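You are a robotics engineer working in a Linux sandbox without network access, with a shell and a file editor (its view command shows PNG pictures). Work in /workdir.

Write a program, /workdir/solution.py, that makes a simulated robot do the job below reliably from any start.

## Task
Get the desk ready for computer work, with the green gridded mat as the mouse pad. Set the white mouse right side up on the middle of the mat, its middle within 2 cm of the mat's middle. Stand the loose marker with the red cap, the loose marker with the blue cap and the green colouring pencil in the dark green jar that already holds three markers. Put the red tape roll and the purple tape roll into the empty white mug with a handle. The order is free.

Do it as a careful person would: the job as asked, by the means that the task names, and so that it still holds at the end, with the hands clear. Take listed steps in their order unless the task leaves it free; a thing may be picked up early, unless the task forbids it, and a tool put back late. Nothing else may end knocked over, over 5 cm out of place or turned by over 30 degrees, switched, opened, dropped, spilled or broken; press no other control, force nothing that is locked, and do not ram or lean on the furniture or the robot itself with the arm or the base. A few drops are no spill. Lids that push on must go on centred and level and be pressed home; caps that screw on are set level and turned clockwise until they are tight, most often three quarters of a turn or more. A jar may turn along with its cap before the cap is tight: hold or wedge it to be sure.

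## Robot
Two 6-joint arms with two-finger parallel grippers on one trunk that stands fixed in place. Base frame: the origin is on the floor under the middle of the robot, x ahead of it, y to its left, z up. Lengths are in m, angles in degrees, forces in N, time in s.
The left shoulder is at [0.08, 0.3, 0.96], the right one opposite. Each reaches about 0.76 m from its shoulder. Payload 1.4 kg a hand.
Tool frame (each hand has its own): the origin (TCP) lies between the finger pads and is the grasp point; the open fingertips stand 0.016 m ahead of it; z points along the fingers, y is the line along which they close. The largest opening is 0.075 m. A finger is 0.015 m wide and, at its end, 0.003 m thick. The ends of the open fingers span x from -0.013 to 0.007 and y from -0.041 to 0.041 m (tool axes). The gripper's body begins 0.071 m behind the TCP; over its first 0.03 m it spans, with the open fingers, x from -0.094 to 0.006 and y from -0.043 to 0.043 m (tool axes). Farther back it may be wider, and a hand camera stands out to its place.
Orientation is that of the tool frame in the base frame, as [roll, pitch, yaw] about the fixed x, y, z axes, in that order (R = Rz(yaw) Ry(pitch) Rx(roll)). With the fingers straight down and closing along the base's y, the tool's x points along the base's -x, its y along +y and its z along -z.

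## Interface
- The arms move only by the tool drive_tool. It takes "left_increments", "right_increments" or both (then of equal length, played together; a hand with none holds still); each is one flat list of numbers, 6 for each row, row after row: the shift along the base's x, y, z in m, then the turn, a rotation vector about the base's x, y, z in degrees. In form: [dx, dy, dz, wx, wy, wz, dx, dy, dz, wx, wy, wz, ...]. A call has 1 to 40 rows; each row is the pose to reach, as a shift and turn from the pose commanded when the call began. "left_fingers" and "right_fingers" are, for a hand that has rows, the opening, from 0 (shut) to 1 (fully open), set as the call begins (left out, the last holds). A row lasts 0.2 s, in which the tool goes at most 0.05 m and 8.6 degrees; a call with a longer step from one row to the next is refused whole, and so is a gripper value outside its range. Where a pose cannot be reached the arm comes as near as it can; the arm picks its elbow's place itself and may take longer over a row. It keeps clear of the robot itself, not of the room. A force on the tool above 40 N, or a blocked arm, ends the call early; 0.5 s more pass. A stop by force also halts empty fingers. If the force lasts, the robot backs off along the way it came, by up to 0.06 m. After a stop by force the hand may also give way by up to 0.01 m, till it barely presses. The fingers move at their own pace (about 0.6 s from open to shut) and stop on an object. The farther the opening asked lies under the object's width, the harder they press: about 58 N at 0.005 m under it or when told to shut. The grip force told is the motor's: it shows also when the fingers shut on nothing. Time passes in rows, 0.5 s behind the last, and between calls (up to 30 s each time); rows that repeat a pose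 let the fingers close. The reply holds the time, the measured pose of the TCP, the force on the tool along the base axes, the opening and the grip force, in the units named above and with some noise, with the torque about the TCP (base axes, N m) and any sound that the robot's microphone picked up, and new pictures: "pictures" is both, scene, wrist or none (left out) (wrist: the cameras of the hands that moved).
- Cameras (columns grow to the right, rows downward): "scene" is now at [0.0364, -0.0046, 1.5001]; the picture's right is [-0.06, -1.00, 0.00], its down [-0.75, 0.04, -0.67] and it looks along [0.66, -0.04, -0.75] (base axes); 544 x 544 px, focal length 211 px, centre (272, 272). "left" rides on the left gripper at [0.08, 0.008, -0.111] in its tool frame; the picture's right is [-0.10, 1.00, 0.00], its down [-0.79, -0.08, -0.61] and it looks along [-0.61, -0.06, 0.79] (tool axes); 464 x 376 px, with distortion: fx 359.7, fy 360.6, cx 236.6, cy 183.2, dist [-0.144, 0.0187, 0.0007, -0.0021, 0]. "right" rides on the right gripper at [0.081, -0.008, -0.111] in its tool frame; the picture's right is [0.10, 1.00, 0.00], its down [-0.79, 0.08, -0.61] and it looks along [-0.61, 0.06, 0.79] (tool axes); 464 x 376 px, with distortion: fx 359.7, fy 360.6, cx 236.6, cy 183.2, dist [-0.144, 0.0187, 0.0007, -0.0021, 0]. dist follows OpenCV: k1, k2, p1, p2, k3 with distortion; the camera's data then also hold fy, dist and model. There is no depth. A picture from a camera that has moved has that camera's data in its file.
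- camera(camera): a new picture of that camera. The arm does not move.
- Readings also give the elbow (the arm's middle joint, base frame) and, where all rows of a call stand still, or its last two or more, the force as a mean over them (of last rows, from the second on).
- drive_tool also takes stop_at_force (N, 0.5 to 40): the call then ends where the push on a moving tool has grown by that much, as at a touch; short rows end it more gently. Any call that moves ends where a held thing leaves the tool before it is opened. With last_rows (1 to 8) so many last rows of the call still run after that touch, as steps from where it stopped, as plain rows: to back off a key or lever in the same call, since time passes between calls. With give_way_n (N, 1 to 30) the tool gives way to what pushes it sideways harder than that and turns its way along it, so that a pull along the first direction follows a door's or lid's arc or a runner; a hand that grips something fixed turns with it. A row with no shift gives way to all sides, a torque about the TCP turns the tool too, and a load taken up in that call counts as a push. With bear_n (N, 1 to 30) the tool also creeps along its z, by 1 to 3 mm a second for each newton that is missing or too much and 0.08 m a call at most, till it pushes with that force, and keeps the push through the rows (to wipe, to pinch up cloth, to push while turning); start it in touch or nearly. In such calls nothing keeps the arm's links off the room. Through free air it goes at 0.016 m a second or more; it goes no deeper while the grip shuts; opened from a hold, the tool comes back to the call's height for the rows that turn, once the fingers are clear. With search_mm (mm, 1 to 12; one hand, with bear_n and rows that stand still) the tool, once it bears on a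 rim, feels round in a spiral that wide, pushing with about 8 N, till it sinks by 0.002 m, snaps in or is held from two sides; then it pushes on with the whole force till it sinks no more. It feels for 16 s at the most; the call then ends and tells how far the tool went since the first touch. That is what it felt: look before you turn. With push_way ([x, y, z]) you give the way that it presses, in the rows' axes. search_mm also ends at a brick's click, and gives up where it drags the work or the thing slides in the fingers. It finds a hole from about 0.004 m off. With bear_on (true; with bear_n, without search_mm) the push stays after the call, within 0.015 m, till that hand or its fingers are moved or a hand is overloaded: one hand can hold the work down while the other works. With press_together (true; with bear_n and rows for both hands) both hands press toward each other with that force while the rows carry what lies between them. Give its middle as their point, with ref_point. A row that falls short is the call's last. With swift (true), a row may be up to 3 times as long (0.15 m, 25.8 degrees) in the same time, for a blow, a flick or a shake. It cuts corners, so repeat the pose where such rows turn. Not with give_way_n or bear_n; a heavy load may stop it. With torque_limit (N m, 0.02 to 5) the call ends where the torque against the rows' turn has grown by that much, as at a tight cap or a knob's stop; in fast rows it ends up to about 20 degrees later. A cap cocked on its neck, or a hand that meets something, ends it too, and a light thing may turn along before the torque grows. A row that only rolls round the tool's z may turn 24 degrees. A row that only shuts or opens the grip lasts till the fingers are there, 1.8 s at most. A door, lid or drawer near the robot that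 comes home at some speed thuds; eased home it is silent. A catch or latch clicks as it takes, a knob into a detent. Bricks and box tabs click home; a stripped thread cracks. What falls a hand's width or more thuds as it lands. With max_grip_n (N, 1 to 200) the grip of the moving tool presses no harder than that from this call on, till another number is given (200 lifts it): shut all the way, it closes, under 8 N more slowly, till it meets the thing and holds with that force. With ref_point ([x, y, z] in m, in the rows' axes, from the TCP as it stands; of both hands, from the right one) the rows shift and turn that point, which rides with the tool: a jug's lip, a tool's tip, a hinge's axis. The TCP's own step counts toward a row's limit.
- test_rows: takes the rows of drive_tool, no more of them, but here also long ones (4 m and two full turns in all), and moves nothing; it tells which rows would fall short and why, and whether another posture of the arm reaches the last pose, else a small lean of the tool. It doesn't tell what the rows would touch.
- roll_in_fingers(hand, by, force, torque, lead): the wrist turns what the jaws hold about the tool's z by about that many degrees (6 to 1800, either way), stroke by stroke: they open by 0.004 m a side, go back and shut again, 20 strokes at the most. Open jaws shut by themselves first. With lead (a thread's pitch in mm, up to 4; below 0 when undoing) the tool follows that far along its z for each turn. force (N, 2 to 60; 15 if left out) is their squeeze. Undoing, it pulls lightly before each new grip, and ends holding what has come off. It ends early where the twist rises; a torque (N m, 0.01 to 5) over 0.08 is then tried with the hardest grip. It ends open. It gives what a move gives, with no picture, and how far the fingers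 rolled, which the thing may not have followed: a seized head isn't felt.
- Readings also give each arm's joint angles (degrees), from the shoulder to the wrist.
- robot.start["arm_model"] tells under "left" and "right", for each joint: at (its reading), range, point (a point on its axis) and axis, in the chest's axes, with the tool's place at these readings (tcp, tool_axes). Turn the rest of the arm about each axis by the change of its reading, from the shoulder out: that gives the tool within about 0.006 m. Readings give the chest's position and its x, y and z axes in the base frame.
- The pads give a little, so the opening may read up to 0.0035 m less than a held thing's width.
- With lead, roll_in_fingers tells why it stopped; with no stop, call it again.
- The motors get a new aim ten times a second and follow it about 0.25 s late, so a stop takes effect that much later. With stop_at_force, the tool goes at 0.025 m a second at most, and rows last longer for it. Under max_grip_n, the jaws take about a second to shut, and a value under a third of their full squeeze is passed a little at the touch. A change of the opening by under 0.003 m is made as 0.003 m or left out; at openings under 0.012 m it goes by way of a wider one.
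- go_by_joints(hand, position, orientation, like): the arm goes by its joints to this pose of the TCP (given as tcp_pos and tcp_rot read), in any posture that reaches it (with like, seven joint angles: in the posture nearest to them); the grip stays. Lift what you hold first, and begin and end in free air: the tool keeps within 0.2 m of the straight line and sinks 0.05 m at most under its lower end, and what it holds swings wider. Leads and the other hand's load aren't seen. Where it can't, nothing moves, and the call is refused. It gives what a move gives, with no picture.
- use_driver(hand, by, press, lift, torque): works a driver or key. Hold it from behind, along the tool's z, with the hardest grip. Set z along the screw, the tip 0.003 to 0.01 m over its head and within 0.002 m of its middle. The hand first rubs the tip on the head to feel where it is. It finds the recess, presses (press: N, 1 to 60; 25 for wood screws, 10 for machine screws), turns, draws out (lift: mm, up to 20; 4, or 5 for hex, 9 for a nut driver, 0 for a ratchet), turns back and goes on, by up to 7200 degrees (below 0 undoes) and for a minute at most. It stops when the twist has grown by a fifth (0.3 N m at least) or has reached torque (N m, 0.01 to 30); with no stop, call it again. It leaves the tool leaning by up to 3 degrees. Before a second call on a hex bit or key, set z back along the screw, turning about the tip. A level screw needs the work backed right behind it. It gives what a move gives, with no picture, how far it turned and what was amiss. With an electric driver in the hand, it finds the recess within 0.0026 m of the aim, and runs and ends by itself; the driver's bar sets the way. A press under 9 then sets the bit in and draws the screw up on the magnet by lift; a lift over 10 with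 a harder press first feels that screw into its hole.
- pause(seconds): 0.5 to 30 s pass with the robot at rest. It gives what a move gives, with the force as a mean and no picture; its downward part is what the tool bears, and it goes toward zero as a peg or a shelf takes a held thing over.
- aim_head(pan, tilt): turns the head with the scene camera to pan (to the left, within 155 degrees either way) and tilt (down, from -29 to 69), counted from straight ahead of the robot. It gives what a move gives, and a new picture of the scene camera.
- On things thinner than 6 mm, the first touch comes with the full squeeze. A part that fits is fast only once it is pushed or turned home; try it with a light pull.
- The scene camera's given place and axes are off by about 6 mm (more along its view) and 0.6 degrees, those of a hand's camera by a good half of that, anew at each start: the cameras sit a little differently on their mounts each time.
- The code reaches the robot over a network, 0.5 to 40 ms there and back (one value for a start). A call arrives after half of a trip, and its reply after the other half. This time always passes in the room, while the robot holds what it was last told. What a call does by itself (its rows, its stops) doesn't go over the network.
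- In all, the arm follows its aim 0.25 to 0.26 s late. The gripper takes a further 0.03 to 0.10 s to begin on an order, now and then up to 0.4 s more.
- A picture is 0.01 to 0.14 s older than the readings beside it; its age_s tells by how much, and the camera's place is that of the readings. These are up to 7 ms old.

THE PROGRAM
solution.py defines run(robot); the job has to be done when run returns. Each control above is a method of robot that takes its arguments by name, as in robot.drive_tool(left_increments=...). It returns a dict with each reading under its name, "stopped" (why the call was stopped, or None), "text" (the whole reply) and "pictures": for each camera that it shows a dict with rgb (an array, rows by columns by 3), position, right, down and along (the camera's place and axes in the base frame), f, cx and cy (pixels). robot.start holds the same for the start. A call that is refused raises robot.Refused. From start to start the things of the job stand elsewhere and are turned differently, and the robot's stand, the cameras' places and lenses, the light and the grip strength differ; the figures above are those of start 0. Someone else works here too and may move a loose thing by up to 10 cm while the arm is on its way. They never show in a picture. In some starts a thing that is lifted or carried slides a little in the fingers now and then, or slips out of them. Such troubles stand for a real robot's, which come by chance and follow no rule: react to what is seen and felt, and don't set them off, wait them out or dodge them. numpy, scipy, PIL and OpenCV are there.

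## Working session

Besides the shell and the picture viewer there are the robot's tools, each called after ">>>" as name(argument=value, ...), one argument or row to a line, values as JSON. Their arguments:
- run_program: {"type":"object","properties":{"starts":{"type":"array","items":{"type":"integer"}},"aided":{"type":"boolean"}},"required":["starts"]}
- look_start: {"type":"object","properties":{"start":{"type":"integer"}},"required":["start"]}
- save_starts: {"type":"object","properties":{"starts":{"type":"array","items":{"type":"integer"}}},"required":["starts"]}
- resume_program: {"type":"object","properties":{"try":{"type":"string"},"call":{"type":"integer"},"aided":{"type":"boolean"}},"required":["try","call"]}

Start 0 reads:
time_s: 0.0
left_tcp_pos: [0.3965, 0.3032, 0.8862]
left_tcp_rot: [179.6, -0.1, -179.9]
left_wrist_force: [0.5, 0.4, 0.3]
left_moment: [0.02, 0.03, 0.0]
left_grip_width: 0.075
left_grip_force: 0.0
left_joint angles: [-0.3, 26.7, 0.0, 93.1, 60.3, 90.4, -0.3]
left_elbow: [0.1979, 0.3011, 1.1959]
right_tcp_pos: [0.3882, -0.2221, 0.8856]
right_tcp_rot: [179.5, 0.1, -179.9]
right_wrist_force: [0.2, -0.3, -0.1]
right_moment: [0.02, 0.01, -0.01]
right_grip_width: 0.075
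right_grip_force: 0.1
right_joint angles: [11.7, 26.3, 0.0, 93.7, 59.7, 89.6, 11.6]
right_elbow: [0.1941, -0.2719, 1.197]
chest position: [0.0, 0.0002, 0.9602]
chest axes: [[1.0, 0.0, 0.0], [0.0, 1.0, 0.0], [0.0, 0.0, 1.0]]
head pan, tilt: [-3.2, 48.3]
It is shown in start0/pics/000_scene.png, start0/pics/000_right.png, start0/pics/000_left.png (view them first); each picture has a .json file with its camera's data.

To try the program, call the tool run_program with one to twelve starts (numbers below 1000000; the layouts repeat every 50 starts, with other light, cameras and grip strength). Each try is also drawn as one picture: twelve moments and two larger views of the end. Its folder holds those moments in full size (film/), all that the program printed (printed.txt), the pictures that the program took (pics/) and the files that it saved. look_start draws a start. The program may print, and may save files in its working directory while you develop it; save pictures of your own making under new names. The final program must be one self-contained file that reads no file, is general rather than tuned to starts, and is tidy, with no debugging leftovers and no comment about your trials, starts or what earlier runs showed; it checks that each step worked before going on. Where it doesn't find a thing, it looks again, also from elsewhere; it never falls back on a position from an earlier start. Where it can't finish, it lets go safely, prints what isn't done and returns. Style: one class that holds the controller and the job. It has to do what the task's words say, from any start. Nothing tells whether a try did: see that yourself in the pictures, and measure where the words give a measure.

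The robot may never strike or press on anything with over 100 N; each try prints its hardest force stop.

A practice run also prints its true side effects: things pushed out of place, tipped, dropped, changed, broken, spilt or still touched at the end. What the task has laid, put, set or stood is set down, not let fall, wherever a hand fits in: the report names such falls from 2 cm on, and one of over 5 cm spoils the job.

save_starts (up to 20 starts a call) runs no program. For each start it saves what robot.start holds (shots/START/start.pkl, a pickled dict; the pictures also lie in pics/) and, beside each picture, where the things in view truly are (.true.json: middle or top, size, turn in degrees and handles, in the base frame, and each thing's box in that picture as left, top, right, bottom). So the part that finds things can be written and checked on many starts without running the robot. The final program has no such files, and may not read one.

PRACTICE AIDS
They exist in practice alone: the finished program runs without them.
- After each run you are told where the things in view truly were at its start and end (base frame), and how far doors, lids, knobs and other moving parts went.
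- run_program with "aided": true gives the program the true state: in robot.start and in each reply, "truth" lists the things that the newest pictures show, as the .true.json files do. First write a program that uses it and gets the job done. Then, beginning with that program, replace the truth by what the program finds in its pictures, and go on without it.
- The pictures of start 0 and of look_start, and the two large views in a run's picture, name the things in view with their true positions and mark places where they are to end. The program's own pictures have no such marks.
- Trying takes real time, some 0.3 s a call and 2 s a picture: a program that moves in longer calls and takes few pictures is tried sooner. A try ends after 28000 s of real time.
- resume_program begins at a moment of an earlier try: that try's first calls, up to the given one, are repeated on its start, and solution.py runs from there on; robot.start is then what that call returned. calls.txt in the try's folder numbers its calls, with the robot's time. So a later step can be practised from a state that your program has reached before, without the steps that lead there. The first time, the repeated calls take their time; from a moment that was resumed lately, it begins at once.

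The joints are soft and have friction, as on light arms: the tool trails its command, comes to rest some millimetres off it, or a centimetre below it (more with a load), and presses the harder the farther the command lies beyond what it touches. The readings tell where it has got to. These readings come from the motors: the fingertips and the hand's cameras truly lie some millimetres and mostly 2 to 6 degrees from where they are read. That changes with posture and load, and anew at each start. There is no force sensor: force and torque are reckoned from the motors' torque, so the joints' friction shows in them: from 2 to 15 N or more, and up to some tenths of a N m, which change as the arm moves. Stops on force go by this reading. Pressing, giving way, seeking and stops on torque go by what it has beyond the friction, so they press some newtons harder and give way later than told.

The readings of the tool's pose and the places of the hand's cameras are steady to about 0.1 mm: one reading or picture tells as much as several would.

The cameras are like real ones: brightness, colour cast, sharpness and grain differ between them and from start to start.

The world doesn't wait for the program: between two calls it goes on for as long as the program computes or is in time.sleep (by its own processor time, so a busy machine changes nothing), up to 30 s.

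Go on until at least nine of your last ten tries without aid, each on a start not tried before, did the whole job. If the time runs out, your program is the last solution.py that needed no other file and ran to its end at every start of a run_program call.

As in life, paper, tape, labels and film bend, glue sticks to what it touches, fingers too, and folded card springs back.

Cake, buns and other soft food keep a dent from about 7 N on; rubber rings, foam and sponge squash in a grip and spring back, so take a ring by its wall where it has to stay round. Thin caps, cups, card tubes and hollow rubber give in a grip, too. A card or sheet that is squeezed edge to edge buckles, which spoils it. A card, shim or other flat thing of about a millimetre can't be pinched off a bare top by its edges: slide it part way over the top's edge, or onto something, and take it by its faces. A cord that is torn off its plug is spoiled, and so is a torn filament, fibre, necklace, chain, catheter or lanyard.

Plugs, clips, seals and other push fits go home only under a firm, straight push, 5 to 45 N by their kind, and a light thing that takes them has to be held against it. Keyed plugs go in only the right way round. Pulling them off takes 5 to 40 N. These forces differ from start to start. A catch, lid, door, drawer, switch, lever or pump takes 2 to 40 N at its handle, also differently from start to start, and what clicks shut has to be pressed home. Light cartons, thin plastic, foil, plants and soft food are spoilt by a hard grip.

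```bash
cd /workdir && ls -laR . | head -50 && cat start0/pics/*.json; nproc; free -g; python3 -c "import cv2, scipy, numpy; print(cv2.__version__, scipy.__version__, numpy.__version__)"; python3 --version; pip list 2>/dev/null
```

```text
.:
total 16
drwxr-xr-x  4 agent agent 4096 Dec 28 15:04 .
drwxr-xr-x 22 root  root  4096 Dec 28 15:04 ..
drwxr-xr-x  2 agent agent 4096 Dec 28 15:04 pics
drwxr-xr-x  3 agent agent 4096 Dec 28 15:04 start0

./pics:
total 8
drwxr-xr-x 2 agent agent 4096 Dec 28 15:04 .
drwxr-xr-x 4 agent agent 4096 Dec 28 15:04 ..

./start0:
total 12
drwxr-xr-x 3 agent agent 4096 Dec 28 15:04 .
drwxr-xr-x 4 agent agent 4096 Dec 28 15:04 ..
drwxr-xr-x 2 agent agent 4096 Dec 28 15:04 pics

./start0/pics:
total 888
drwxr-xr-x 2 agent agent   4096 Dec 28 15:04 .
drwxr-xr-x 3 agent agent   4096 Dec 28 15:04 ..
-rw-r--r-- 1 agent agent    274 Jan  1  1970 000_left.json
-rw-r--r-- 1 agent agent 264198 Jan  1  1970 000_left.png
-rw-r--r-- 1 agent agent    276 Jan  1  1970 000_right.json
-rw-r--r-- 1 agent agent 247012 Jan  1  1970 000_right.png
-rw-r--r-- 1 agent agent    200 Jan  1  1970 000_scene.json
-rw-r--r-- 1 agent agent 371600 Jan  1  1970 000_scene.png
{"position": [0.3159, 0.3096, 0.9974], "right": [0.0944, 0.9955, 0.007], "down": [0.7883, -0.079, 0.6103], "along": [0.608, -0.0521, -0.7922], "f": 359.7, "cx": 236.6, "cy": 183.2, "fy": 360.6, "dist": [-0.144, 0.0187, 0.0007, -0.0021, 0], "model": "radial", "age_s": 0.038}{"position": [0.3075, -0.2308, 0.996], "right": [-0.1008, 0.9949, 0.0089], "down": [0.7855, 0.0741, 0.6144], "along": [0.6106, 0.0688, -0.7889], "f": 359.7, "cx": 236.6, "cy": 183.2, "fy": 360.6, "dist": [-0.144, 0.0187, 0.0007, -0.0021, 0], "model": "radial", "age_s": 0.035}{"position": [0.0364, -0.0046, 1.5001], "right": [-0.0554, -0.9985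, 0.0], "down": [-0.7453, 0.0414, -0.6654], "along": [0.6644, -0.0369, -0.7465], "f": 210.8, "cx": 272.0, "cy": 272.0, "age_s": 0.027}2
               total        used        free      shared  buff/cache   available
Mem:               3           0           3           0           0           3
Swap:              0           0           0
4.12.0 1.16.1 2.3.5
Python 3.13.15
```

View /workdir/start0/pics/000_scene.png

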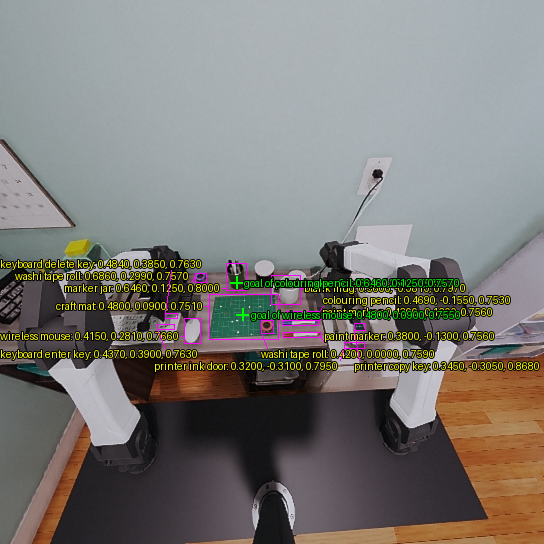

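View /workdir/start0/pics/000_right.png

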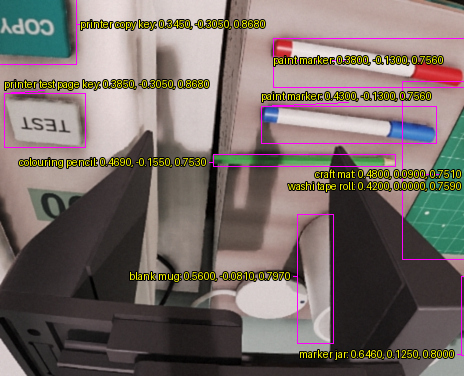

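View /workdir/start0/pics/000_left.png

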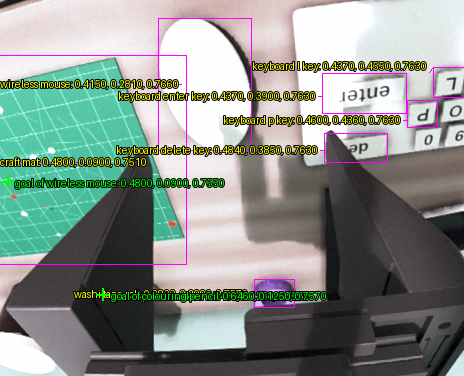

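>>> save_starts(
  starts=[0,1,2,3,4,5,6,7,8,9,10,11,12,13,14,15,16,17,18,19],
)

```text
shots/0: start.pkl, pics/000_scene.true.json, pics/000_right.true.json, pics/000_left.true.json
shots/1: start.pkl, pics/000_scene.true.json, pics/000_right.true.json, pics/000_left.true.json
shots/2: start.pkl, pics/000_scene.true.json, pics/000_right.true.json, pics/000_left.true.json
shots/3: start.pkl, pics/000_scene.true.json, pics/000_right.true.json, pics/000_left.true.json
shots/4: start.pkl, pics/000_scene.true.json, pics/000_right.true.json, pics/000_left.true.json
shots/5: start.pkl, pics/000_scene.true.json, pics/000_right.true.json, pics/000_left.true.json
shots/6: start.pkl, pics/000_scene.true.json, pics/000_right.true.json, pics/000_left.true.json
shots/7: start.pkl, pics/000_scene.true.json, pics/000_right.true.json, pics/000_left.true.json
shots/8: start.pkl, pics/000_scene.true.json, pics/000_right.true.json, pics/000_left.true.json
shots/9: start.pkl, pics/000_scene.true.json, pics/000_right.true.json, pics/000_left.true.json
shots/10: start.pkl, pics/000_scene.true.json, pics/000_right.true.json, pics/000_left.true.json
shots/11: start.pkl, pics/000_scene.true.json, pics/000_right.true.json, pics/000_left.true.json
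shots/12: start.pkl, pics/000_scene.true.json, pics/000_right.true.json, pics/000_left.true.json
shots/13: start.pkl, pics/000_scene.true.json, pics/000_right.true.json, pics/000_left.true.json
shots/14: start.pkl, pics/000_scene.true.json, pics/000_right.true.json, pics/000_left.true.json
shots/15: start.pkl, pics/000_scene.true.json, pics/000_right.true.json, pics/000_left.true.json
shots/16: start.pkl, pics/000_scene.true.json, pics/000_right.true.json, pics/000_left.true.json
shots/17: start.pkl, pics/000_scene.true.json, pics/000_right.true.json, pics/000_left.true.json
shots/18: start.pkl, pics/000_scene.true.json, pics/000_right.true.json, pics/000_left.true.json
shots/19: start.pkl, pics/000_scene.true.json, pics/000_right.true.json, pics/000_left.true.json
```

```bash
cd /workdir && ls shots shots/0 shots/0/pics && python3 -c "
import json
for t in json.load(open('shots/0/pics/000_scene.true.json')) if isinstance(json.load(open('shots/0/pics/000_scene.true.json')),list) else json.load(open('shots/0/pics/000_scene.true.json')).items(): print(t)
import pickle
s=pickle.load(open('shots/0/start.pkl','rb'))
for k,v in s.items():
    if k=='pictures':
        for c,p in v.items(): print(c,{a:(b if a!='rgb' else b.shape) for a,b in p.items()})
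    else: print(k,repr(v))
"
```

```text
shots:
0
1
10
11
12
13
14
15
16
17
18
19
2
3
4
5
6
7
8
9

shots/0:
pics
start.pkl

shots/0/pics:
000_left.json
000_left.png
000_left.true.json
000_right.json
000_right.png
000_right.true.json
000_scene.json
000_scene.png
000_scene.true.json
('time_s', 0.0)
('things', [{'name': 'wireless mouse', 'centre': [0.415, 0.281, 0.766], 'size': [0.058, 0.095, 0.033], 'yaw': -85.0, 'tilt': 0, 'foot_top_z': [0.75, 0.783], 'box': [184, 318, 200, 343]}, {'name': 'craft mat', 'centre': [0.48, 0.09, 0.751], 'size': [0.26, 0.19, 0.002], 'yaw': 90.0, 'tilt': 0, 'foot_top_z': [0.75, 0.752], 'box': [209, 294, 278, 339]}, {'name': 'paint marker', 'centre': [0.38, -0.13, 0.756], 'size': [0.14, 0.014, 0.012], 'yaw': 90.0, 'tilt': 0, 'foot_top_z': [0.75, 0.762], 'box': [283, 332, 320, 337]}, {'name': 'marker jar', 'centre': [0.646, 0.125, 0.8], 'size': [0.074, 0.072, 0.1], 'yaw': 67.0, 'tilt': 0, 'foot_top_z': [0.75, 0.85], 'box': [226, 263, 246, 290]}, {'name': 'paint marker', 'centre': [0.43, -0.13, 0.756], 'size': [0.14, 0.014, 0.012], 'yaw': 90.0, 'tilt': 0, 'foot_top_z': [0.75, 0.762], 'box': [282, 320, 318, 325]}, {'name': 'colouring pencil', 'centre': [0.469, -0.155, 0.753], 'size': [0.158, 0.007, 0.007], 'yaw': -84.0, 'tilt': 0, 'foot_top_z': [0.75, 0.757], 'box': [286, 311, 319, 317]}, {'name': 'washi tape roll', 'centre': [0.42, 0.0, 0.759], 'size': [0.046, 0.046, 0.015], 'yaw': 90.0, 'tilt': 0, 'foot_top_z': [0.752, 0.767], 'box': [261, 320, 273, 333]}, {'name': 'blank mug', 'centre': [0.56, -0.081, 0.797], 'size': [0.117, 0.08, 0.095], 'yaw': 90.0, 'tilt': 0, 'foot_top_z': [0.75, 0.845], 'handles': [[0.56, -0.03, 0.804]], 'box': [271, 275, 300, 304]}, {'name': 'washi tape roll', 'centre': [0.686, 0.299, 0.757], 'size': [0.046, 0.046, 0.015],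 'yaw': 29.0, 'tilt': 0, 'foot_top_z': [0.75, 0.765], 'box': [195, 273, 206, 282]}, {'name': 'printer test page key', 'centre': [0.385, -0.305, 0.868], 'handles': [[0.385, -0.305, 0.87]], 'moves': 'slides', 'axis': [0.0, 0.0, -1.0], 'now': -0.0, 'shut_open': [0.0, 0.002]}, {'name': 'printer copy key', 'centre': [0.345, -0.305, 0.868], 'handles': [[0.345, -0.305, 0.87]], 'moves': 'slides', 'axis': [0.0, 0.0, -1.0], 'now': -0.0, 'shut_open': [0.0, 0.002], 'box': [354, 323, 365, 330]}, {'name': 'printer ink door', 'centre': [0.32, -0.31, 0.795], 'handles': [[0.302, -0.31, 0.808]], 'moves': 'turns', 'axis': [0.0, -1.0, 0.0], 'pivot': [0.335, -0.475, 0.767], 'now': 0.0, 'shut_open': [0.0, 70.0], 'box': [344, 342, 364, 348]}, {'name': 'keyboard enter key', 'centre': [0.437, 0.39, 0.763], 'handles': [[0.437, 0.39, 0.765]], 'moves': 'slides', 'axis': [0.0, 0.0, -1.0], 'now': -0.0, 'shut_open': [0.0, 0.002], 'box': [157, 324, 174, 329]}, {'name': 'keyboard delete key', 'centre': [0.484, 0.385, 0.763], 'handles': [[0.484, 0.385, 0.765]], 'moves': 'slides', 'axis': [0.0, 0.0, -1.0], 'now': -0.0, 'shut_open': [0.0, 0.002], 'box': [165, 313, 177, 318]}, {'name': 'keyboard p key', 'centre': [0.46, 0.436, 0.763], 'handles': [[0.46, 0.436, 0.765]], 'moves': 'slides', 'axis': [0.0, 0.0, -1.0], 'now': -0.0, 'shut_open': [0.0, 0.002]}, {'name': 'keyboard l key', 'centre': [0.437, 0.455, 0.763], 'handles': [[0.437, 0.455, 0.765]], 'moves': 'slides', 'axis': [0.0, 0.0, -1.0], 'now': -0.0, 'shut_open': [0.0, 0.002]}])
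stopped None
text 'time_s: 0.0\nleft_tcp_pos: [0.3965, 0.3032, 0.8862]\nleft_tcp_rot: [179.6, -0.1, -179.9]\nleft_wrist_force: [0.5, 0.4, 0.3]\nleft_moment: [0.02, 0.03, 0.0]\nleft_grip_width: 0.075\nleft_grip_force: 0.0\nleft_joint angles: [-0.3, 26.7, 0.0, 93.1, 60.3, 90.4, -0.3]\nleft_elbow: [0.1979, 0.3011, 1.1959]\nright_tcp_pos: [0.3882, -0.2221, 0.8856]\nright_tcp_rot: [179.5, 0.1, -179.9]\nright_wrist_force: [0.2, -0.3, -0.1]\nright_moment: [0.02, 0.01, -0.01]\nright_grip_width: 0.075\nright_grip_force: 0.1\nright_joint angles: [11.7, 26.3, 0.0, 93.7, 59.7, 89.6, 11.6]\nright_elbow: [0.1941, -0.2719, 1.197]\nchest position: [0.0, 0.0002, 0.9602]\nchest axes: [[1.0, 0.0, 0.0], [0.0, 1.0, 0.0], [0.0, 0.0, 1.0]]\nhead pan, tilt: [-3.2, 48.3]'
time_s 0.0
left_tcp_pos [0.3965, 0.3032, 0.8862]
left_tcp_rot [179.6, -0.1, -179.9]
left_wrist_force [0.5, 0.4, 0.3]
left_moment [0.02, 0.03, 0.0]
left_grip_width 0.075
left_grip_force 0.0
left_joint angles [-0.3, 26.7, 0.0, 93.1, 60.3, 90.4, -0.3]
left_elbow [0.1979, 0.3011, 1.1959]
right_tcp_pos [0.3882, -0.2221, 0.8856]
right_tcp_rot [179.5, 0.1, -179.9]
right_wrist_force [0.2, -0.3, -0.1]
right_moment [0.02, 0.01, -0.01]
right_grip_width 0.075
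right_grip_force 0.1
right_joint angles [11.7, 26.3, 0.0, 93.7, 59.7, 89.6, 11.6]
right_elbow [0.1941, -0.2719, 1.197]
chest position [0.0, 0.0002, 0.9602]
chest axes [[1.0, 0.0, 0.0], [0.0, 1.0, 0.0], [0.0, 0.0, 1.0]]
head pan, tilt [-3.2, 48.3]
scene {'position': array([ 0.0364, -0.0046,  1.5001]), 'right': array([-0.0554, -0.9985,  0.    ]), 'down': array([-0.7453,  0.0414, -0.6654]), 'along': array([ 0.6644, -0.0369, -0.7465]), 'f': 210.8, 'cx': 272.0, 'cy': 272.0, 'age_s': 0.027, 'rgb': (544, 544, 3)}
right {'position': array([ 0.3075, -0.2308,  0.996 ]), 'right': array([-0.1008,  0.9949,  0.0089]), 'down': array([0.7855, 0.0741, 0.6144]), 'along': array([ 0.6106,  0.0688, -0.7889]), 'f': 359.7, 'cx': 236.6, 'cy': 183.2, 'fy': 360.6, 'dist': array([-0.144 ,  0.0187,  0.0007, -0.0021,  0.    ]), 'model': 'radial', 'age_s': 0.035, 'rgb': (376, 464, 3)}
left {'position': array([0.3159, 0.3096, 0.9974]), 'right': array([0.0944, 0.9955, 0.007 ]), 'down': array([ 0.7883, -0.079 ,  0.6103]), 'along': array([ 0.608 , -0.0521, -0.7922]), 'f': 359.7, 'cx': 236.6, 'cy': 183.2, 'fy': 360.6, 'dist': array([-0.144 ,  0.0187,  0.0007, -0.0021,  0.    ]), 'model': 'radial', 'age_s': 0.038, 'rgb': (376, 464, 3)}
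arm_model {'left': {'at': [-0.34, 26.66, 0.0, 93.07, 60.35, 90.37, -0.27], 'range': [[-148.0, 173.0], [-88.0, 118.0], [0.0, 0.0], [2.0, 175.0], [-88.0, 88.0], [2.0, 178.0], [-118.0, 118.0]], 'point': [[0.06, 0.3, -0.0409], [0.08, 0.3001, 0.0], [0.08, 0.3001, 0.0], [0.1984, 0.3008, 0.2359], [0.4409, 0.3022, 0.1665], [0.4803, 0.3025, 0.0925], [0.4408, 0.3025, 0.0572]], 'axis': [[0.0, 0.0, -1.0], [-0.0059, 1.0, 0.0], [0.0, 0.0, 0.0], [-0.0059, 1.0, 0.0], [-0.0059, 1.0, 0.0], [1.0, 0.0059, -0.0014], [0.0014, -0.0064, 1.0]], 'slides': [False, False, False, False, False, False, False], 'tcp': [0.3966, 0.3032, -0.0737], 'tool_axes': [[-1.0, -0.0012, 0.0014], [-0.0012, 1.0, 0.0064], [-0.0014, 0.0064, -1.0]]}, 'right': {'at': [11.66, 26.3, 0.0, 93.73, 59.75, 89.57, 11.6], 'range': [[-148.0, 173.0], [-88.0, 118.0], [0.0, 0.0], [2.0, 175.0], [-88.0, 88.0], [2.0, 178.0], [-118.0, 118.0]], 'point': [[0.06, -0.3, -0.0409], [0.0796, -0.2959, 0.0], [0.0796, -0.2959, 0.0], [0.1941, -0.2723, 0.2367], [0.4313, -0.2234, 0.166], [0.4703, -0.2153, 0.0922], [0.4317, -0.223, 0.0567]], 'axis': [[0.0, 0.0, 1.0], [-0.2021, 0.9794, 0.0], [0.0, 0.0, 0.0], [-0.2021, 0.9794, 0.0], [-0.2021, 0.9794, 0.0], [-0.9794, -0.2021, -0.004], [0.0024, 0.0082, -1.0]], 'slides': [False, False, False, False, False, False, False], 'tcp': [0.388, -0.222, -0.0744], 'tool_axes': [[-1.0, -0.0011, -0.0024], [-0.0011, 1.0, 0.0082], [0.0024, 0.0082, -1.0]]}}
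```

```bash
cd /workdir && cat > tab.py <<'E'
import json,sys,pickle
for s in map(int,sys.argv[1:]):
    seen={}
    for c in ('scene','left','right'):
        for t in json.load(open(f'shots/{s}/pics/000_{c}.true.json'))['things']:
            seen[(t['name'],tuple(t['centre']))]=t
    st=pickle.load(open(f'shots/{s}/start.pkl','rb'))
    print('==',s,st['chest position'],st['head pan, tilt'],st['left_tcp_pos'],st['right_tcp_pos'],st['pictures']['scene']['f'],st['pictures']['left']['f'])
    for k in sorted(seen):
        t=seen[k]
        if 'size' in t: print('  ',t['name'],t['centre'],t['size'],t['yaw'],t['tilt'],t.get('handles',''))
        elif t['name'] in('printer copy key','keyboard enter key'): print('  ',t['name'],t['centre'])
E
python3 tab.py $(seq 0 11)
```

```text
== 0 [0.0, 0.0002, 0.9602] [-3.2, 48.3] [0.3965, 0.3032, 0.8862] [0.3882, -0.2221, 0.8856] 210.8 359.7
   blank mug [0.56, -0.081, 0.797] [0.117, 0.08, 0.095] 90.0 0 [[0.56, -0.03, 0.804]]
   colouring pencil [0.469, -0.155, 0.753] [0.158, 0.007, 0.007] -84.0 0 
   craft mat [0.48, 0.09, 0.751] [0.26, 0.19, 0.002] 90.0 0 
   keyboard enter key [0.437, 0.39, 0.763]
   marker jar [0.646, 0.125, 0.8] [0.074, 0.072, 0.1] 67.0 0 
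   paint marker [0.38, -0.13, 0.756] [0.14, 0.014, 0.012] 90.0 0 
   paint marker [0.43, -0.13, 0.756] [0.14, 0.014, 0.012] 90.0 0 
   printer copy key [0.345, -0.305, 0.868]
   washi tape roll [0.42, 0.0, 0.759] [0.046, 0.046, 0.015] 90.0 0 
   washi tape roll [0.686, 0.299, 0.757] [0.046, 0.046, 0.015] 29.0 0 
   wireless mouse [0.415, 0.281, 0.766] [0.058, 0.095, 0.033] -85.0 0 
== 1 [0.0, -0.0001, 0.9599] [-9.5, 45.5] [0.3982, 0.2999, 0.8852] [0.3077, -0.302, 0.8843] 233.5 359.7
   blank mug [0.61, -0.131, 0.797] [0.117, 0.08, 0.095] 90.0 0 [[0.61, -0.08, 0.804]]
   colouring pencil [0.53, -0.179, 0.753] [0.158, 0.007, 0.007] 90.0 0 
   craft mat [0.519, 0.05, 0.751] [0.26, 0.19, 0.002] -180.0 0 
   keyboard enter key [0.487, 0.34, 0.763]
   marker jar [0.705, 0.113, 0.8] [0.074, 0.072, 0.1] -124.0 0 
   paint marker [0.432, -0.129, 0.756] [0.14, 0.014, 0.012] -102.0 0 
   paint marker [0.48, -0.18, 0.756] [0.14, 0.014, 0.012] 90.0 0 
   printer copy key [0.395, -0.355, 0.868]
   washi tape roll [0.609, -0.01, 0.759] [0.046, 0.046, 0.015] 180.0 0 
   washi tape roll [0.634, 0.235, 0.757] [0.046, 0.046, 0.015] 169.0 0 
   wireless mouse [0.529, 0.225, 0.766] [0.058, 0.095, 0.033] -85.0 0 
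== 2 [-0.0, -0.0001, 0.96] [-9.1, 45.3] [0.397, 0.3005, 0.8857] [0.3052, -0.2995, 0.8844] 230.6 359.7
   blank mug [0.56, -0.131, 0.797] [0.117, 0.08, 0.095] 90.0 0 [[0.56, -0.08, 0.804]]
   colouring pencil [0.48, -0.179, 0.753] [0.158, 0.007, 0.007] 90.0 0 
   craft mat [0.48, 0.04, 0.751] [0.26, 0.19, 0.002] 90.0 0 
   keyboard enter key [0.437, 0.34, 0.763]
   marker jar [0.693, 0.079, 0.8] [0.074, 0.072, 0.1] 87.0 0 
   paint marker [0.367, -0.175, 0.756] [0.14, 0.014, 0.012] 83.0 0 
   paint marker [0.442, -0.186, 0.756] [0.14, 0.014, 0.012] 84.0 0 
   printer copy key [0.345, -0.355, 0.868]
   washi tape roll [0.42, -0.05, 0.759] [0.046, 0.046, 0.015] 90.0 0 
   washi tape roll [0.588, 0.22, 0.757] [0.046, 0.046, 0.015] -12.0 0 
   wireless mouse [0.416, 0.21, 0.766] [0.058, 0.095, 0.033] -85.0 0 
== 3 [-0.0001, 0.0, 0.9601] [-3.2, 59.6] [0.3985, 0.2996, 0.8864] [0.3978, -0.3015, 0.8855] 242.0 359.7
   blank mug [0.51, -0.131, 0.797] [0.117, 0.08, 0.095] 90.0 0 [[0.51, -0.08, 0.804]]
   colouring pencil [0.43, -0.179, 0.753] [0.158, 0.007, 0.007] 90.0 0 
   craft mat [0.413, 0.048, 0.751] [0.26, 0.19, 0.002] -6.0 0 
   keyboard enter key [0.387, 0.34, 0.763]
   marker jar [0.626, 0.088, 0.8] [0.074, 0.072, 0.1] -55.0 0 
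   paint marker [0.31, -0.153, 0.756] [0.14, 0.014, 0.012] -111.0 0 
   paint marker [0.38, -0.18, 0.756] [0.14, 0.014, 0.012] 90.0 0 
   printer copy key [0.296, -0.355, 0.868]
   washi tape roll [0.33, 0.117, 0.759] [0.046, 0.046, 0.015] -6.0 0 
   washi tape roll [0.521, 0.198, 0.757] [0.046, 0.046, 0.015] 152.0 0 
   wireless mouse [0.412, 0.202, 0.766] [0.058, 0.095, 0.033] -85.0 0 
== 4 [-0.0, 0.0001, 0.9599] [-10.9, 48.9] [0.3971, 0.3026, 0.8857] [0.398, -0.2993, 0.8844] 272.5 359.7
   blank mug [0.56, -0.181, 0.797] [0.117, 0.08, 0.095] 90.0 0 [[0.56, -0.13, 0.804]]
   colouring pencil [0.48, -0.229, 0.753] [0.158, 0.007, 0.007] 90.0 0 
   craft mat [0.473, 0.0, 0.751] [0.26, 0.19, 0.002] -1.0 0 
   keyboard enter key [0.437, 0.29, 0.763]
   marker jar [0.657, 0.047, 0.8] [0.074, 0.072, 0.1] -176.0 0 
   paint marker [0.39, -0.132, 0.756] [0.14, 0.014, 0.012] -173.0 0 
   paint marker [0.412, -0.279, 0.756] [0.14, 0.014, 0.012] -48.0 0 
   printer copy key [0.345, -0.405, 0.868]
   washi tape roll [0.384, 0.062, 0.759] [0.046, 0.046, 0.015] -1.0 0 
   washi tape roll [0.554, 0.189, 0.757] [0.046, 0.046, 0.015] 71.0 0 
   wireless mouse [0.419, 0.189, 0.766] [0.058, 0.095, 0.033] -85.0 0 
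== 5 [0.0001, -0.0001, 0.9599] [-3.7, 62.9] [0.3987, 0.2992, 0.8873] [0.3886, -0.2214, 0.886] 211.3 359.7
   blank mug [0.56, -0.081, 0.797] [0.117, 0.08, 0.095] 90.0 0 [[0.56, -0.03, 0.804]]
   colouring pencil [0.48, -0.129, 0.753] [0.158, 0.007, 0.007] 90.0 0 
   craft mat [0.48, 0.09, 0.751] [0.26, 0.19, 0.002] 90.0 0 
   keyboard enter key [0.437, 0.39, 0.763]
   marker jar [0.679, 0.233, 0.8] [0.074, 0.072, 0.1] 9.0 0 
   paint marker [0.368, -0.087, 0.756] [0.14, 0.014, 0.012] -93.0 0 
   paint marker [0.43, -0.13, 0.756] [0.14, 0.014, 0.012] 90.0 0 
   printer copy key [0.345, -0.305, 0.868]
   washi tape roll [0.42, 0.0, 0.759] [0.046, 0.046, 0.015] 90.0 0 
   washi tape roll [0.541, 0.28, 0.757] [0.046, 0.046, 0.015] -170.0 0 
   wireless mouse [0.415, 0.276, 0.766] [0.058, 0.095, 0.033] -85.0 0 
== 6 [-0.0, 0.0001, 0.9598] [5.7, 50.0] [0.3997, 0.299, 0.887] [0.3891, -0.2215, 0.8861] 272.4 359.7
   blank mug [0.56, -0.081, 0.797] [0.117, 0.08, 0.095] 90.0 0 [[0.56, -0.03, 0.804]]
   colouring pencil [0.48, -0.129, 0.753] [0.158, 0.007, 0.007] 90.0 0 
   craft mat [0.48, 0.09, 0.751] [0.26, 0.19, 0.002] 90.0 0 
   keyboard enter key [0.437, 0.39, 0.763]
   marker jar [0.651, 0.141, 0.8] [0.074, 0.072, 0.1] 165.0 0 
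   paint marker [0.369, -0.049, 0.756] [0.14, 0.014, 0.012] -85.0 0 
   paint marker [0.441, -0.148, 0.756] [0.14, 0.014, 0.012] -97.0 0 
   printer copy key [0.345, -0.305, 0.868]
   washi tape roll [0.42, 0.0, 0.759] [0.046, 0.046, 0.015] 90.0 0 
   washi tape roll [0.546, 0.259, 0.757] [0.046, 0.046, 0.015] 114.0 0 
   wireless mouse [0.411, 0.286, 0.766] [0.058, 0.095, 0.033] -85.0 0 
== 7 [0.0001, -0.0, 0.9598] [-7.8, 51.9] [0.3945, 0.3017, 0.8879] [0.3983, -0.2992, 0.8848] 277.5 359.7
   blank mug [0.51, -0.181, 0.797] [0.117, 0.08, 0.095] 90.0 0 [[0.51, -0.13, 0.804]]
   colouring pencil [0.301, -0.25, 0.753] [0.158, 0.007, 0.007] 92.0 0 
   craft mat [0.43, -0.01, 0.751] [0.26, 0.19, 0.002] 90.0 0 
   keyboard enter key [0.387, 0.29, 0.763]
   marker jar [0.585, 0.055, 0.8] [0.074, 0.072, 0.1] -111.0 0 
   paint marker [0.342, -0.236, 0.756] [0.14, 0.014, 0.012] -83.0 0 
   paint marker [0.403, -0.248, 0.756] [0.14, 0.014, 0.012] -70.0 0 
   washi tape roll [0.37, -0.1, 0.759] [0.046, 0.046, 0.015] 90.0 0 
   washi tape roll [0.567, 0.165, 0.757] [0.046, 0.046, 0.015] -36.0 0 
   wireless mouse [0.435, 0.17, 0.766] [0.058, 0.095, 0.033] -85.0 0 
== 8 [0.0, -0.0001, 0.9598] [7.0, 57.5] [0.3982, 0.2997, 0.8869] [0.3859, -0.2226, 0.8861] 254.7 359.7
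   blank mug [0.56, -0.081, 0.797] [0.117, 0.08, 0.095] 90.0 0 [[0.56, -0.03, 0.804]]
   colouring pencil [0.465, -0.095, 0.753] [0.158, 0.007, 0.007] 86.0 0 
   craft mat [0.452, 0.12, 0.751] [0.26, 0.19, 0.002] -176.0 0 
   keyboard enter key [0.437, 0.39, 0.763]
   marker jar [0.648, 0.148, 0.8] [0.074, 0.072, 0.1] 161.0 0 
   paint marker [0.363, -0.165, 0.756] [0.14, 0.014, 0.012] -101.0 0 
   paint marker [0.43, -0.13, 0.756] [0.14, 0.014, 0.012] 90.0 0 
   printer copy key [0.345, -0.305, 0.868]
   washi tape roll [0.545, 0.066, 0.759] [0.046, 0.046, 0.015] -176.0 0 
   washi tape roll [0.648, 0.317, 0.757] [0.046, 0.046, 0.015] 64.0 0 
   wireless mouse [0.448, 0.287, 0.766] [0.058, 0.095, 0.033] -85.0 0 
== 9 [0.0001, 0.0001, 0.96] [52.1, 57.0] [0.1592, 0.5399, 0.8891] [0.3939, -0.2999, 0.8846] 202.7 359.7
   blank mug [0.454, 0.268, 0.797] [0.117, 0.08, 0.095] 135.0 0 [[0.417, 0.304, 0.804]]
   colouring pencil [0.424, 0.167, 0.753] [0.158, 0.007, 0.007] 129.0 0 
   craft mat [0.276, 0.332, 0.751] [0.26, 0.19, 0.002] 135.0 0 
   keyboard enter key [0.033, 0.514, 0.763]
   laptop stand [0.096, 0.704, 0.826] [0.236, 0.193, 0.152] -45.0 0 
   marker jar [0.32, 0.513, 0.8] [0.074, 0.072, 0.1] 54.0 0 
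   paint marker [0.264, 0.17, 0.756] [0.14, 0.014, 0.012] 129.0 0 
   paint marker [0.304, 0.514, 0.824] [0.014, 0.012, 0.14] 54.0 0 
   paint marker [0.327, 0.498, 0.824] [0.014, 0.012, 0.14] 54.0 0 
   paint marker [0.33, 0.526, 0.824] [0.014, 0.012, 0.14] 54.0 0 
   paint marker [0.394, 0.145, 0.756] [0.14, 0.014, 0.012] 137.0 0 
   phone [0.095, 0.704, 0.754] [0.072, 0.145, 0.009] 49.0 0 
   washi tape roll [0.264, 0.637, 0.757] [0.046, 0.046, 0.015] 75.0 0 
   washi tape roll [0.297, 0.226, 0.759] [0.046, 0.046, 0.015] 135.0 0 
   wireless mouse [0.174, 0.528, 0.766] [0.058, 0.095, 0.033] -40.0 0 
== 10 [-0.0, 0.0, 0.96] [5.5, 48.8] [0.3934, 0.3028, 0.8906] [0.3063, -0.3001, 0.8844] 240.0 359.7
   blank mug [0.56, -0.176, 0.797] [0.117, 0.08, 0.095] -91.0 0 [[0.559, -0.227, 0.804]]
   colouring pencil [0.48, -0.179, 0.753] [0.158, 0.007, 0.007] 90.0 0 
   craft mat [0.48, 0.04, 0.751] [0.26, 0.19, 0.002] 90.0 0 
   keyboard enter key [0.437, 0.34, 0.763]
   marker jar [0.627, 0.094, 0.8] [0.074, 0.072, 0.1] -97.0 0 
   paint marker [0.361, -0.179, 0.756] [0.14, 0.014, 0.012] 85.0 0 
   paint marker [0.428, -0.184, 0.756] [0.14, 0.014, 0.012] -71.0 0 
   printer copy key [0.345, -0.355, 0.868]
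   washi tape roll [0.42, -0.05, 0.759] [0.046, 0.046, 0.015] 90.0 0 
   washi tape roll [0.593, 0.255, 0.757] [0.046, 0.046, 0.015] -41.0 0 
   wireless mouse [0.483, 0.217, 0.766] [0.058, 0.095, 0.033] -85.0 0 
== 11 [0.0001, 0.0001, 0.9599] [-3.0, 55.8] [0.397, 0.2996, 0.885] [0.3069, -0.3022, 0.8845] 241.7 359.7
   blank mug [0.61, -0.131, 0.797] [0.117, 0.08, 0.095] 90.0 0 [[0.61, -0.08, 0.804]]
   colouring pencil [0.53, -0.179, 0.753] [0.158, 0.007, 0.007] 90.0 0 
   craft mat [0.53, 0.04, 0.751] [0.26, 0.19, 0.002] 90.0 0 
   keyboard enter key [0.487, 0.34, 0.763]
   marker jar [0.7, 0.058, 0.8] [0.074, 0.072, 0.1] 158.0 0 
   paint marker [0.44, -0.195, 0.756] [0.14, 0.014, 0.012] -78.0 0 
   paint marker [0.48, -0.18, 0.756] [0.14, 0.014, 0.012] 90.0 0 
   printer copy key [0.395, -0.355, 0.868]
   washi tape roll [0.47, -0.05, 0.759] [0.046, 0.046, 0.015] 90.0 0 
   washi tape roll [0.66, 0.245, 0.757] [0.046, 0.046, 0.015] -47.0 0 
   wireless mouse [0.451, 0.21, 0.766] [0.058, 0.095, 0.033] -85.0 0 
```

```bash
cd /workdir && mkdir -p v && cat > mont.py <<'E'
import sys,cv2,numpy as np
ims=[]
for s in map(int,sys.argv[2:]):
    im=cv2.imread(f'shots/{s}/pics/000_scene.png')[225:385,130:390]
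    im=cv2.resize(im,None,fx=3,fy=3,interpolation=cv2.INTER_CUBIC)
    cv2.putText(im,str(s),(5,25),0,0.9,(0,255,255),2)
    ims.append(im)
while len(ims)%2: ims.append(ims[0]*0)
cv2.imwrite(sys.argv[1],np.vstack([np.hstack(ims[i:i+2]) for i in range(0,len(ims),2)]))
E
python3 mont.py v/m0.png 0 1 2 3 4 5
```

```text
(no output)
```

View /workdir/v/m0.png

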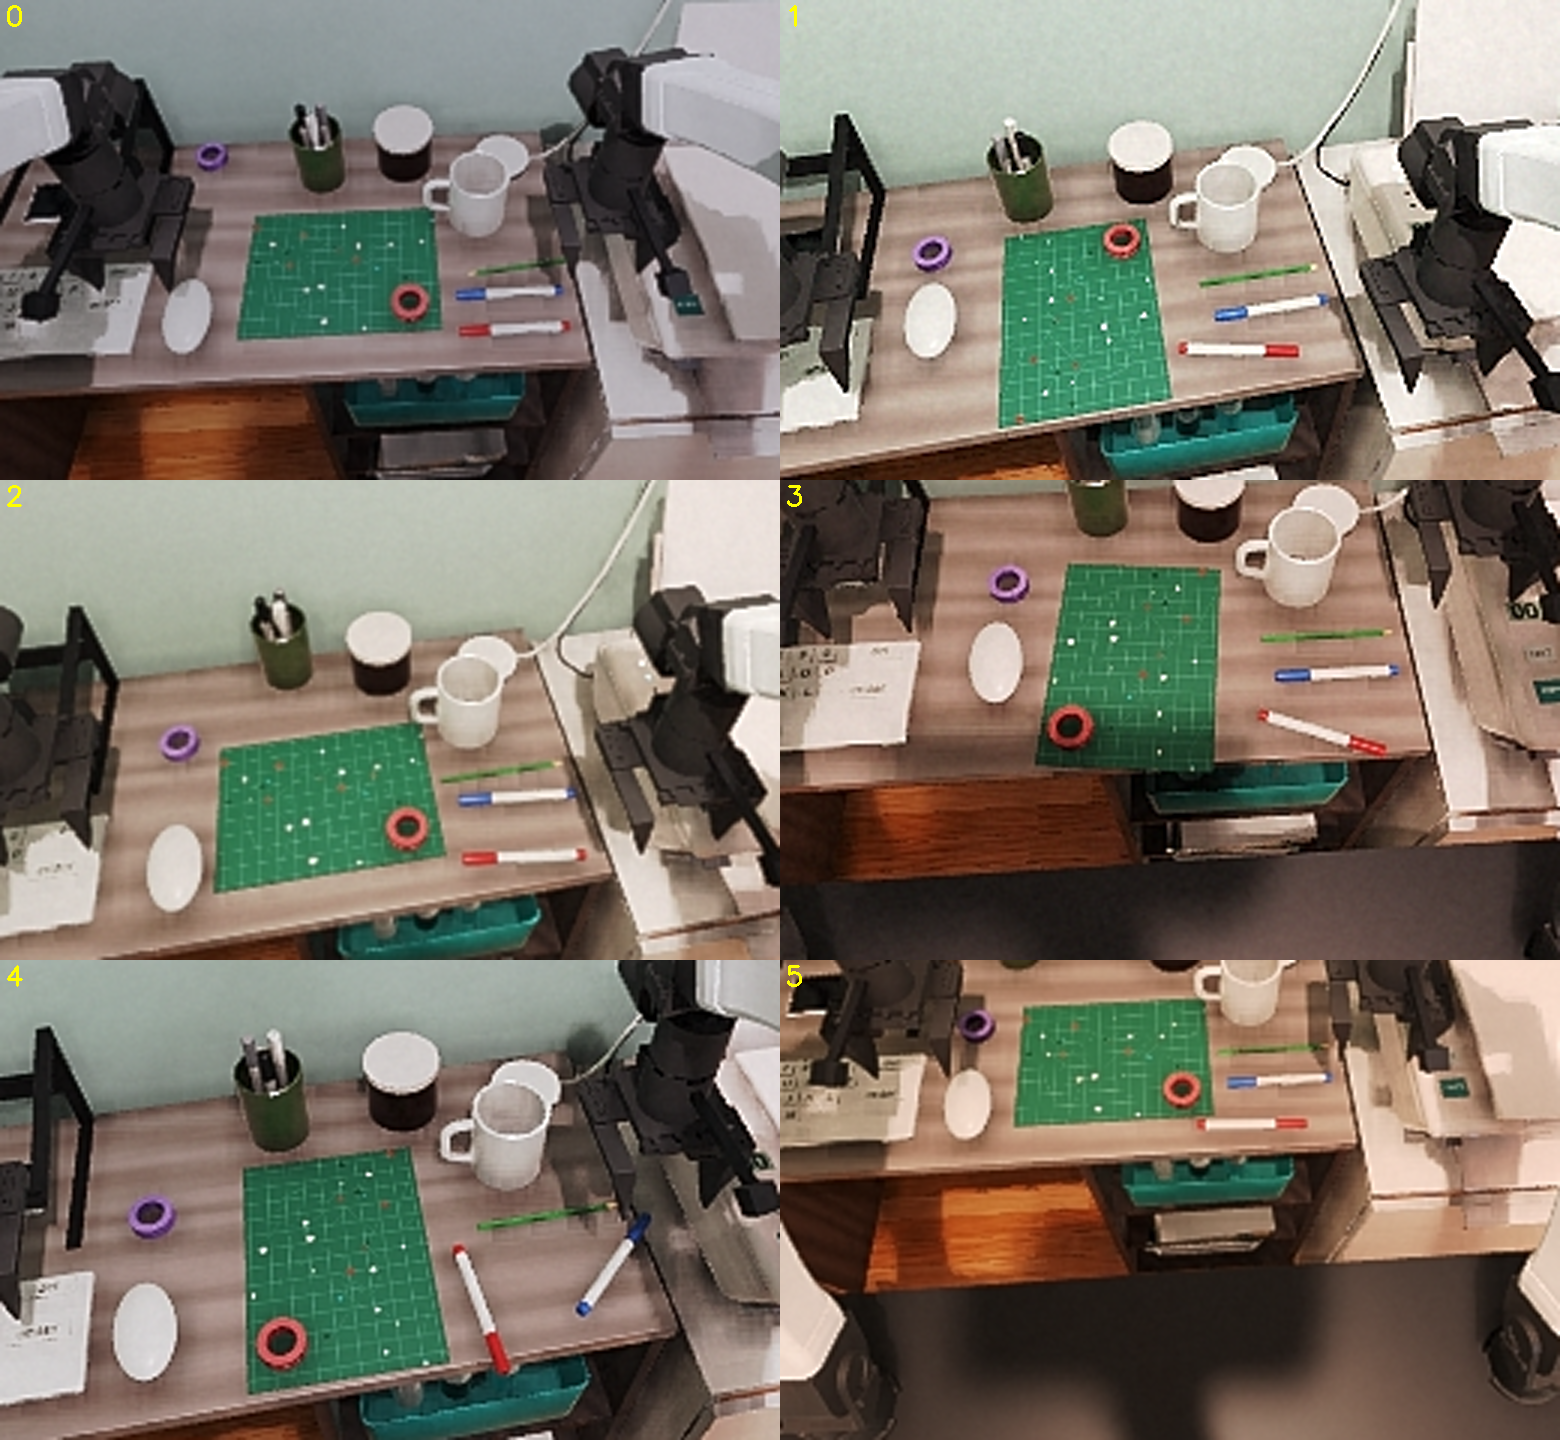

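>>> save_starts(
  starts=[20,21,22,23,24,25,26,27,28,29,30,31,32,33,34,35],
)

```text
shots/20: start.pkl, pics/000_scene.true.json, pics/000_right.true.json, pics/000_left.true.json
shots/21: start.pkl, pics/000_scene.true.json, pics/000_right.true.json, pics/000_left.true.json
shots/22: start.pkl, pics/000_scene.true.json, pics/000_right.true.json, pics/000_left.true.json
shots/23: start.pkl, pics/000_scene.true.json, pics/000_right.true.json, pics/000_left.true.json
shots/24: start.pkl, pics/000_scene.true.json, pics/000_right.true.json, pics/000_left.true.json
shots/25: start.pkl, pics/000_scene.true.json, pics/000_right.true.json, pics/000_left.true.json
shots/26: start.pkl, pics/000_scene.true.json, pics/000_right.true.json, pics/000_left.true.json
shots/27: start.pkl, pics/000_scene.true.json, pics/000_right.true.json, pics/000_left.true.json
shots/28: start.pkl, pics/000_scene.true.json, pics/000_right.true.json, pics/000_left.true.json
shots/29: start.pkl, pics/000_scene.true.json, pics/000_right.true.json, pics/000_left.true.json
shots/30: start.pkl, pics/000_scene.true.json, pics/000_right.true.json, pics/000_left.true.json
shots/31: start.pkl, pics/000_scene.true.json, pics/000_right.true.json, pics/000_left.true.json
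shots/32: start.pkl, pics/000_scene.true.json, pics/000_right.true.json, pics/000_left.true.json
shots/33: start.pkl, pics/000_scene.true.json, pics/000_right.true.json, pics/000_left.true.json
shots/34: start.pkl, pics/000_scene.true.json, pics/000_right.true.json, pics/000_left.true.json
shots/35: start.pkl, pics/000_scene.true.json, pics/000_right.true.json, pics/000_left.true.json
```

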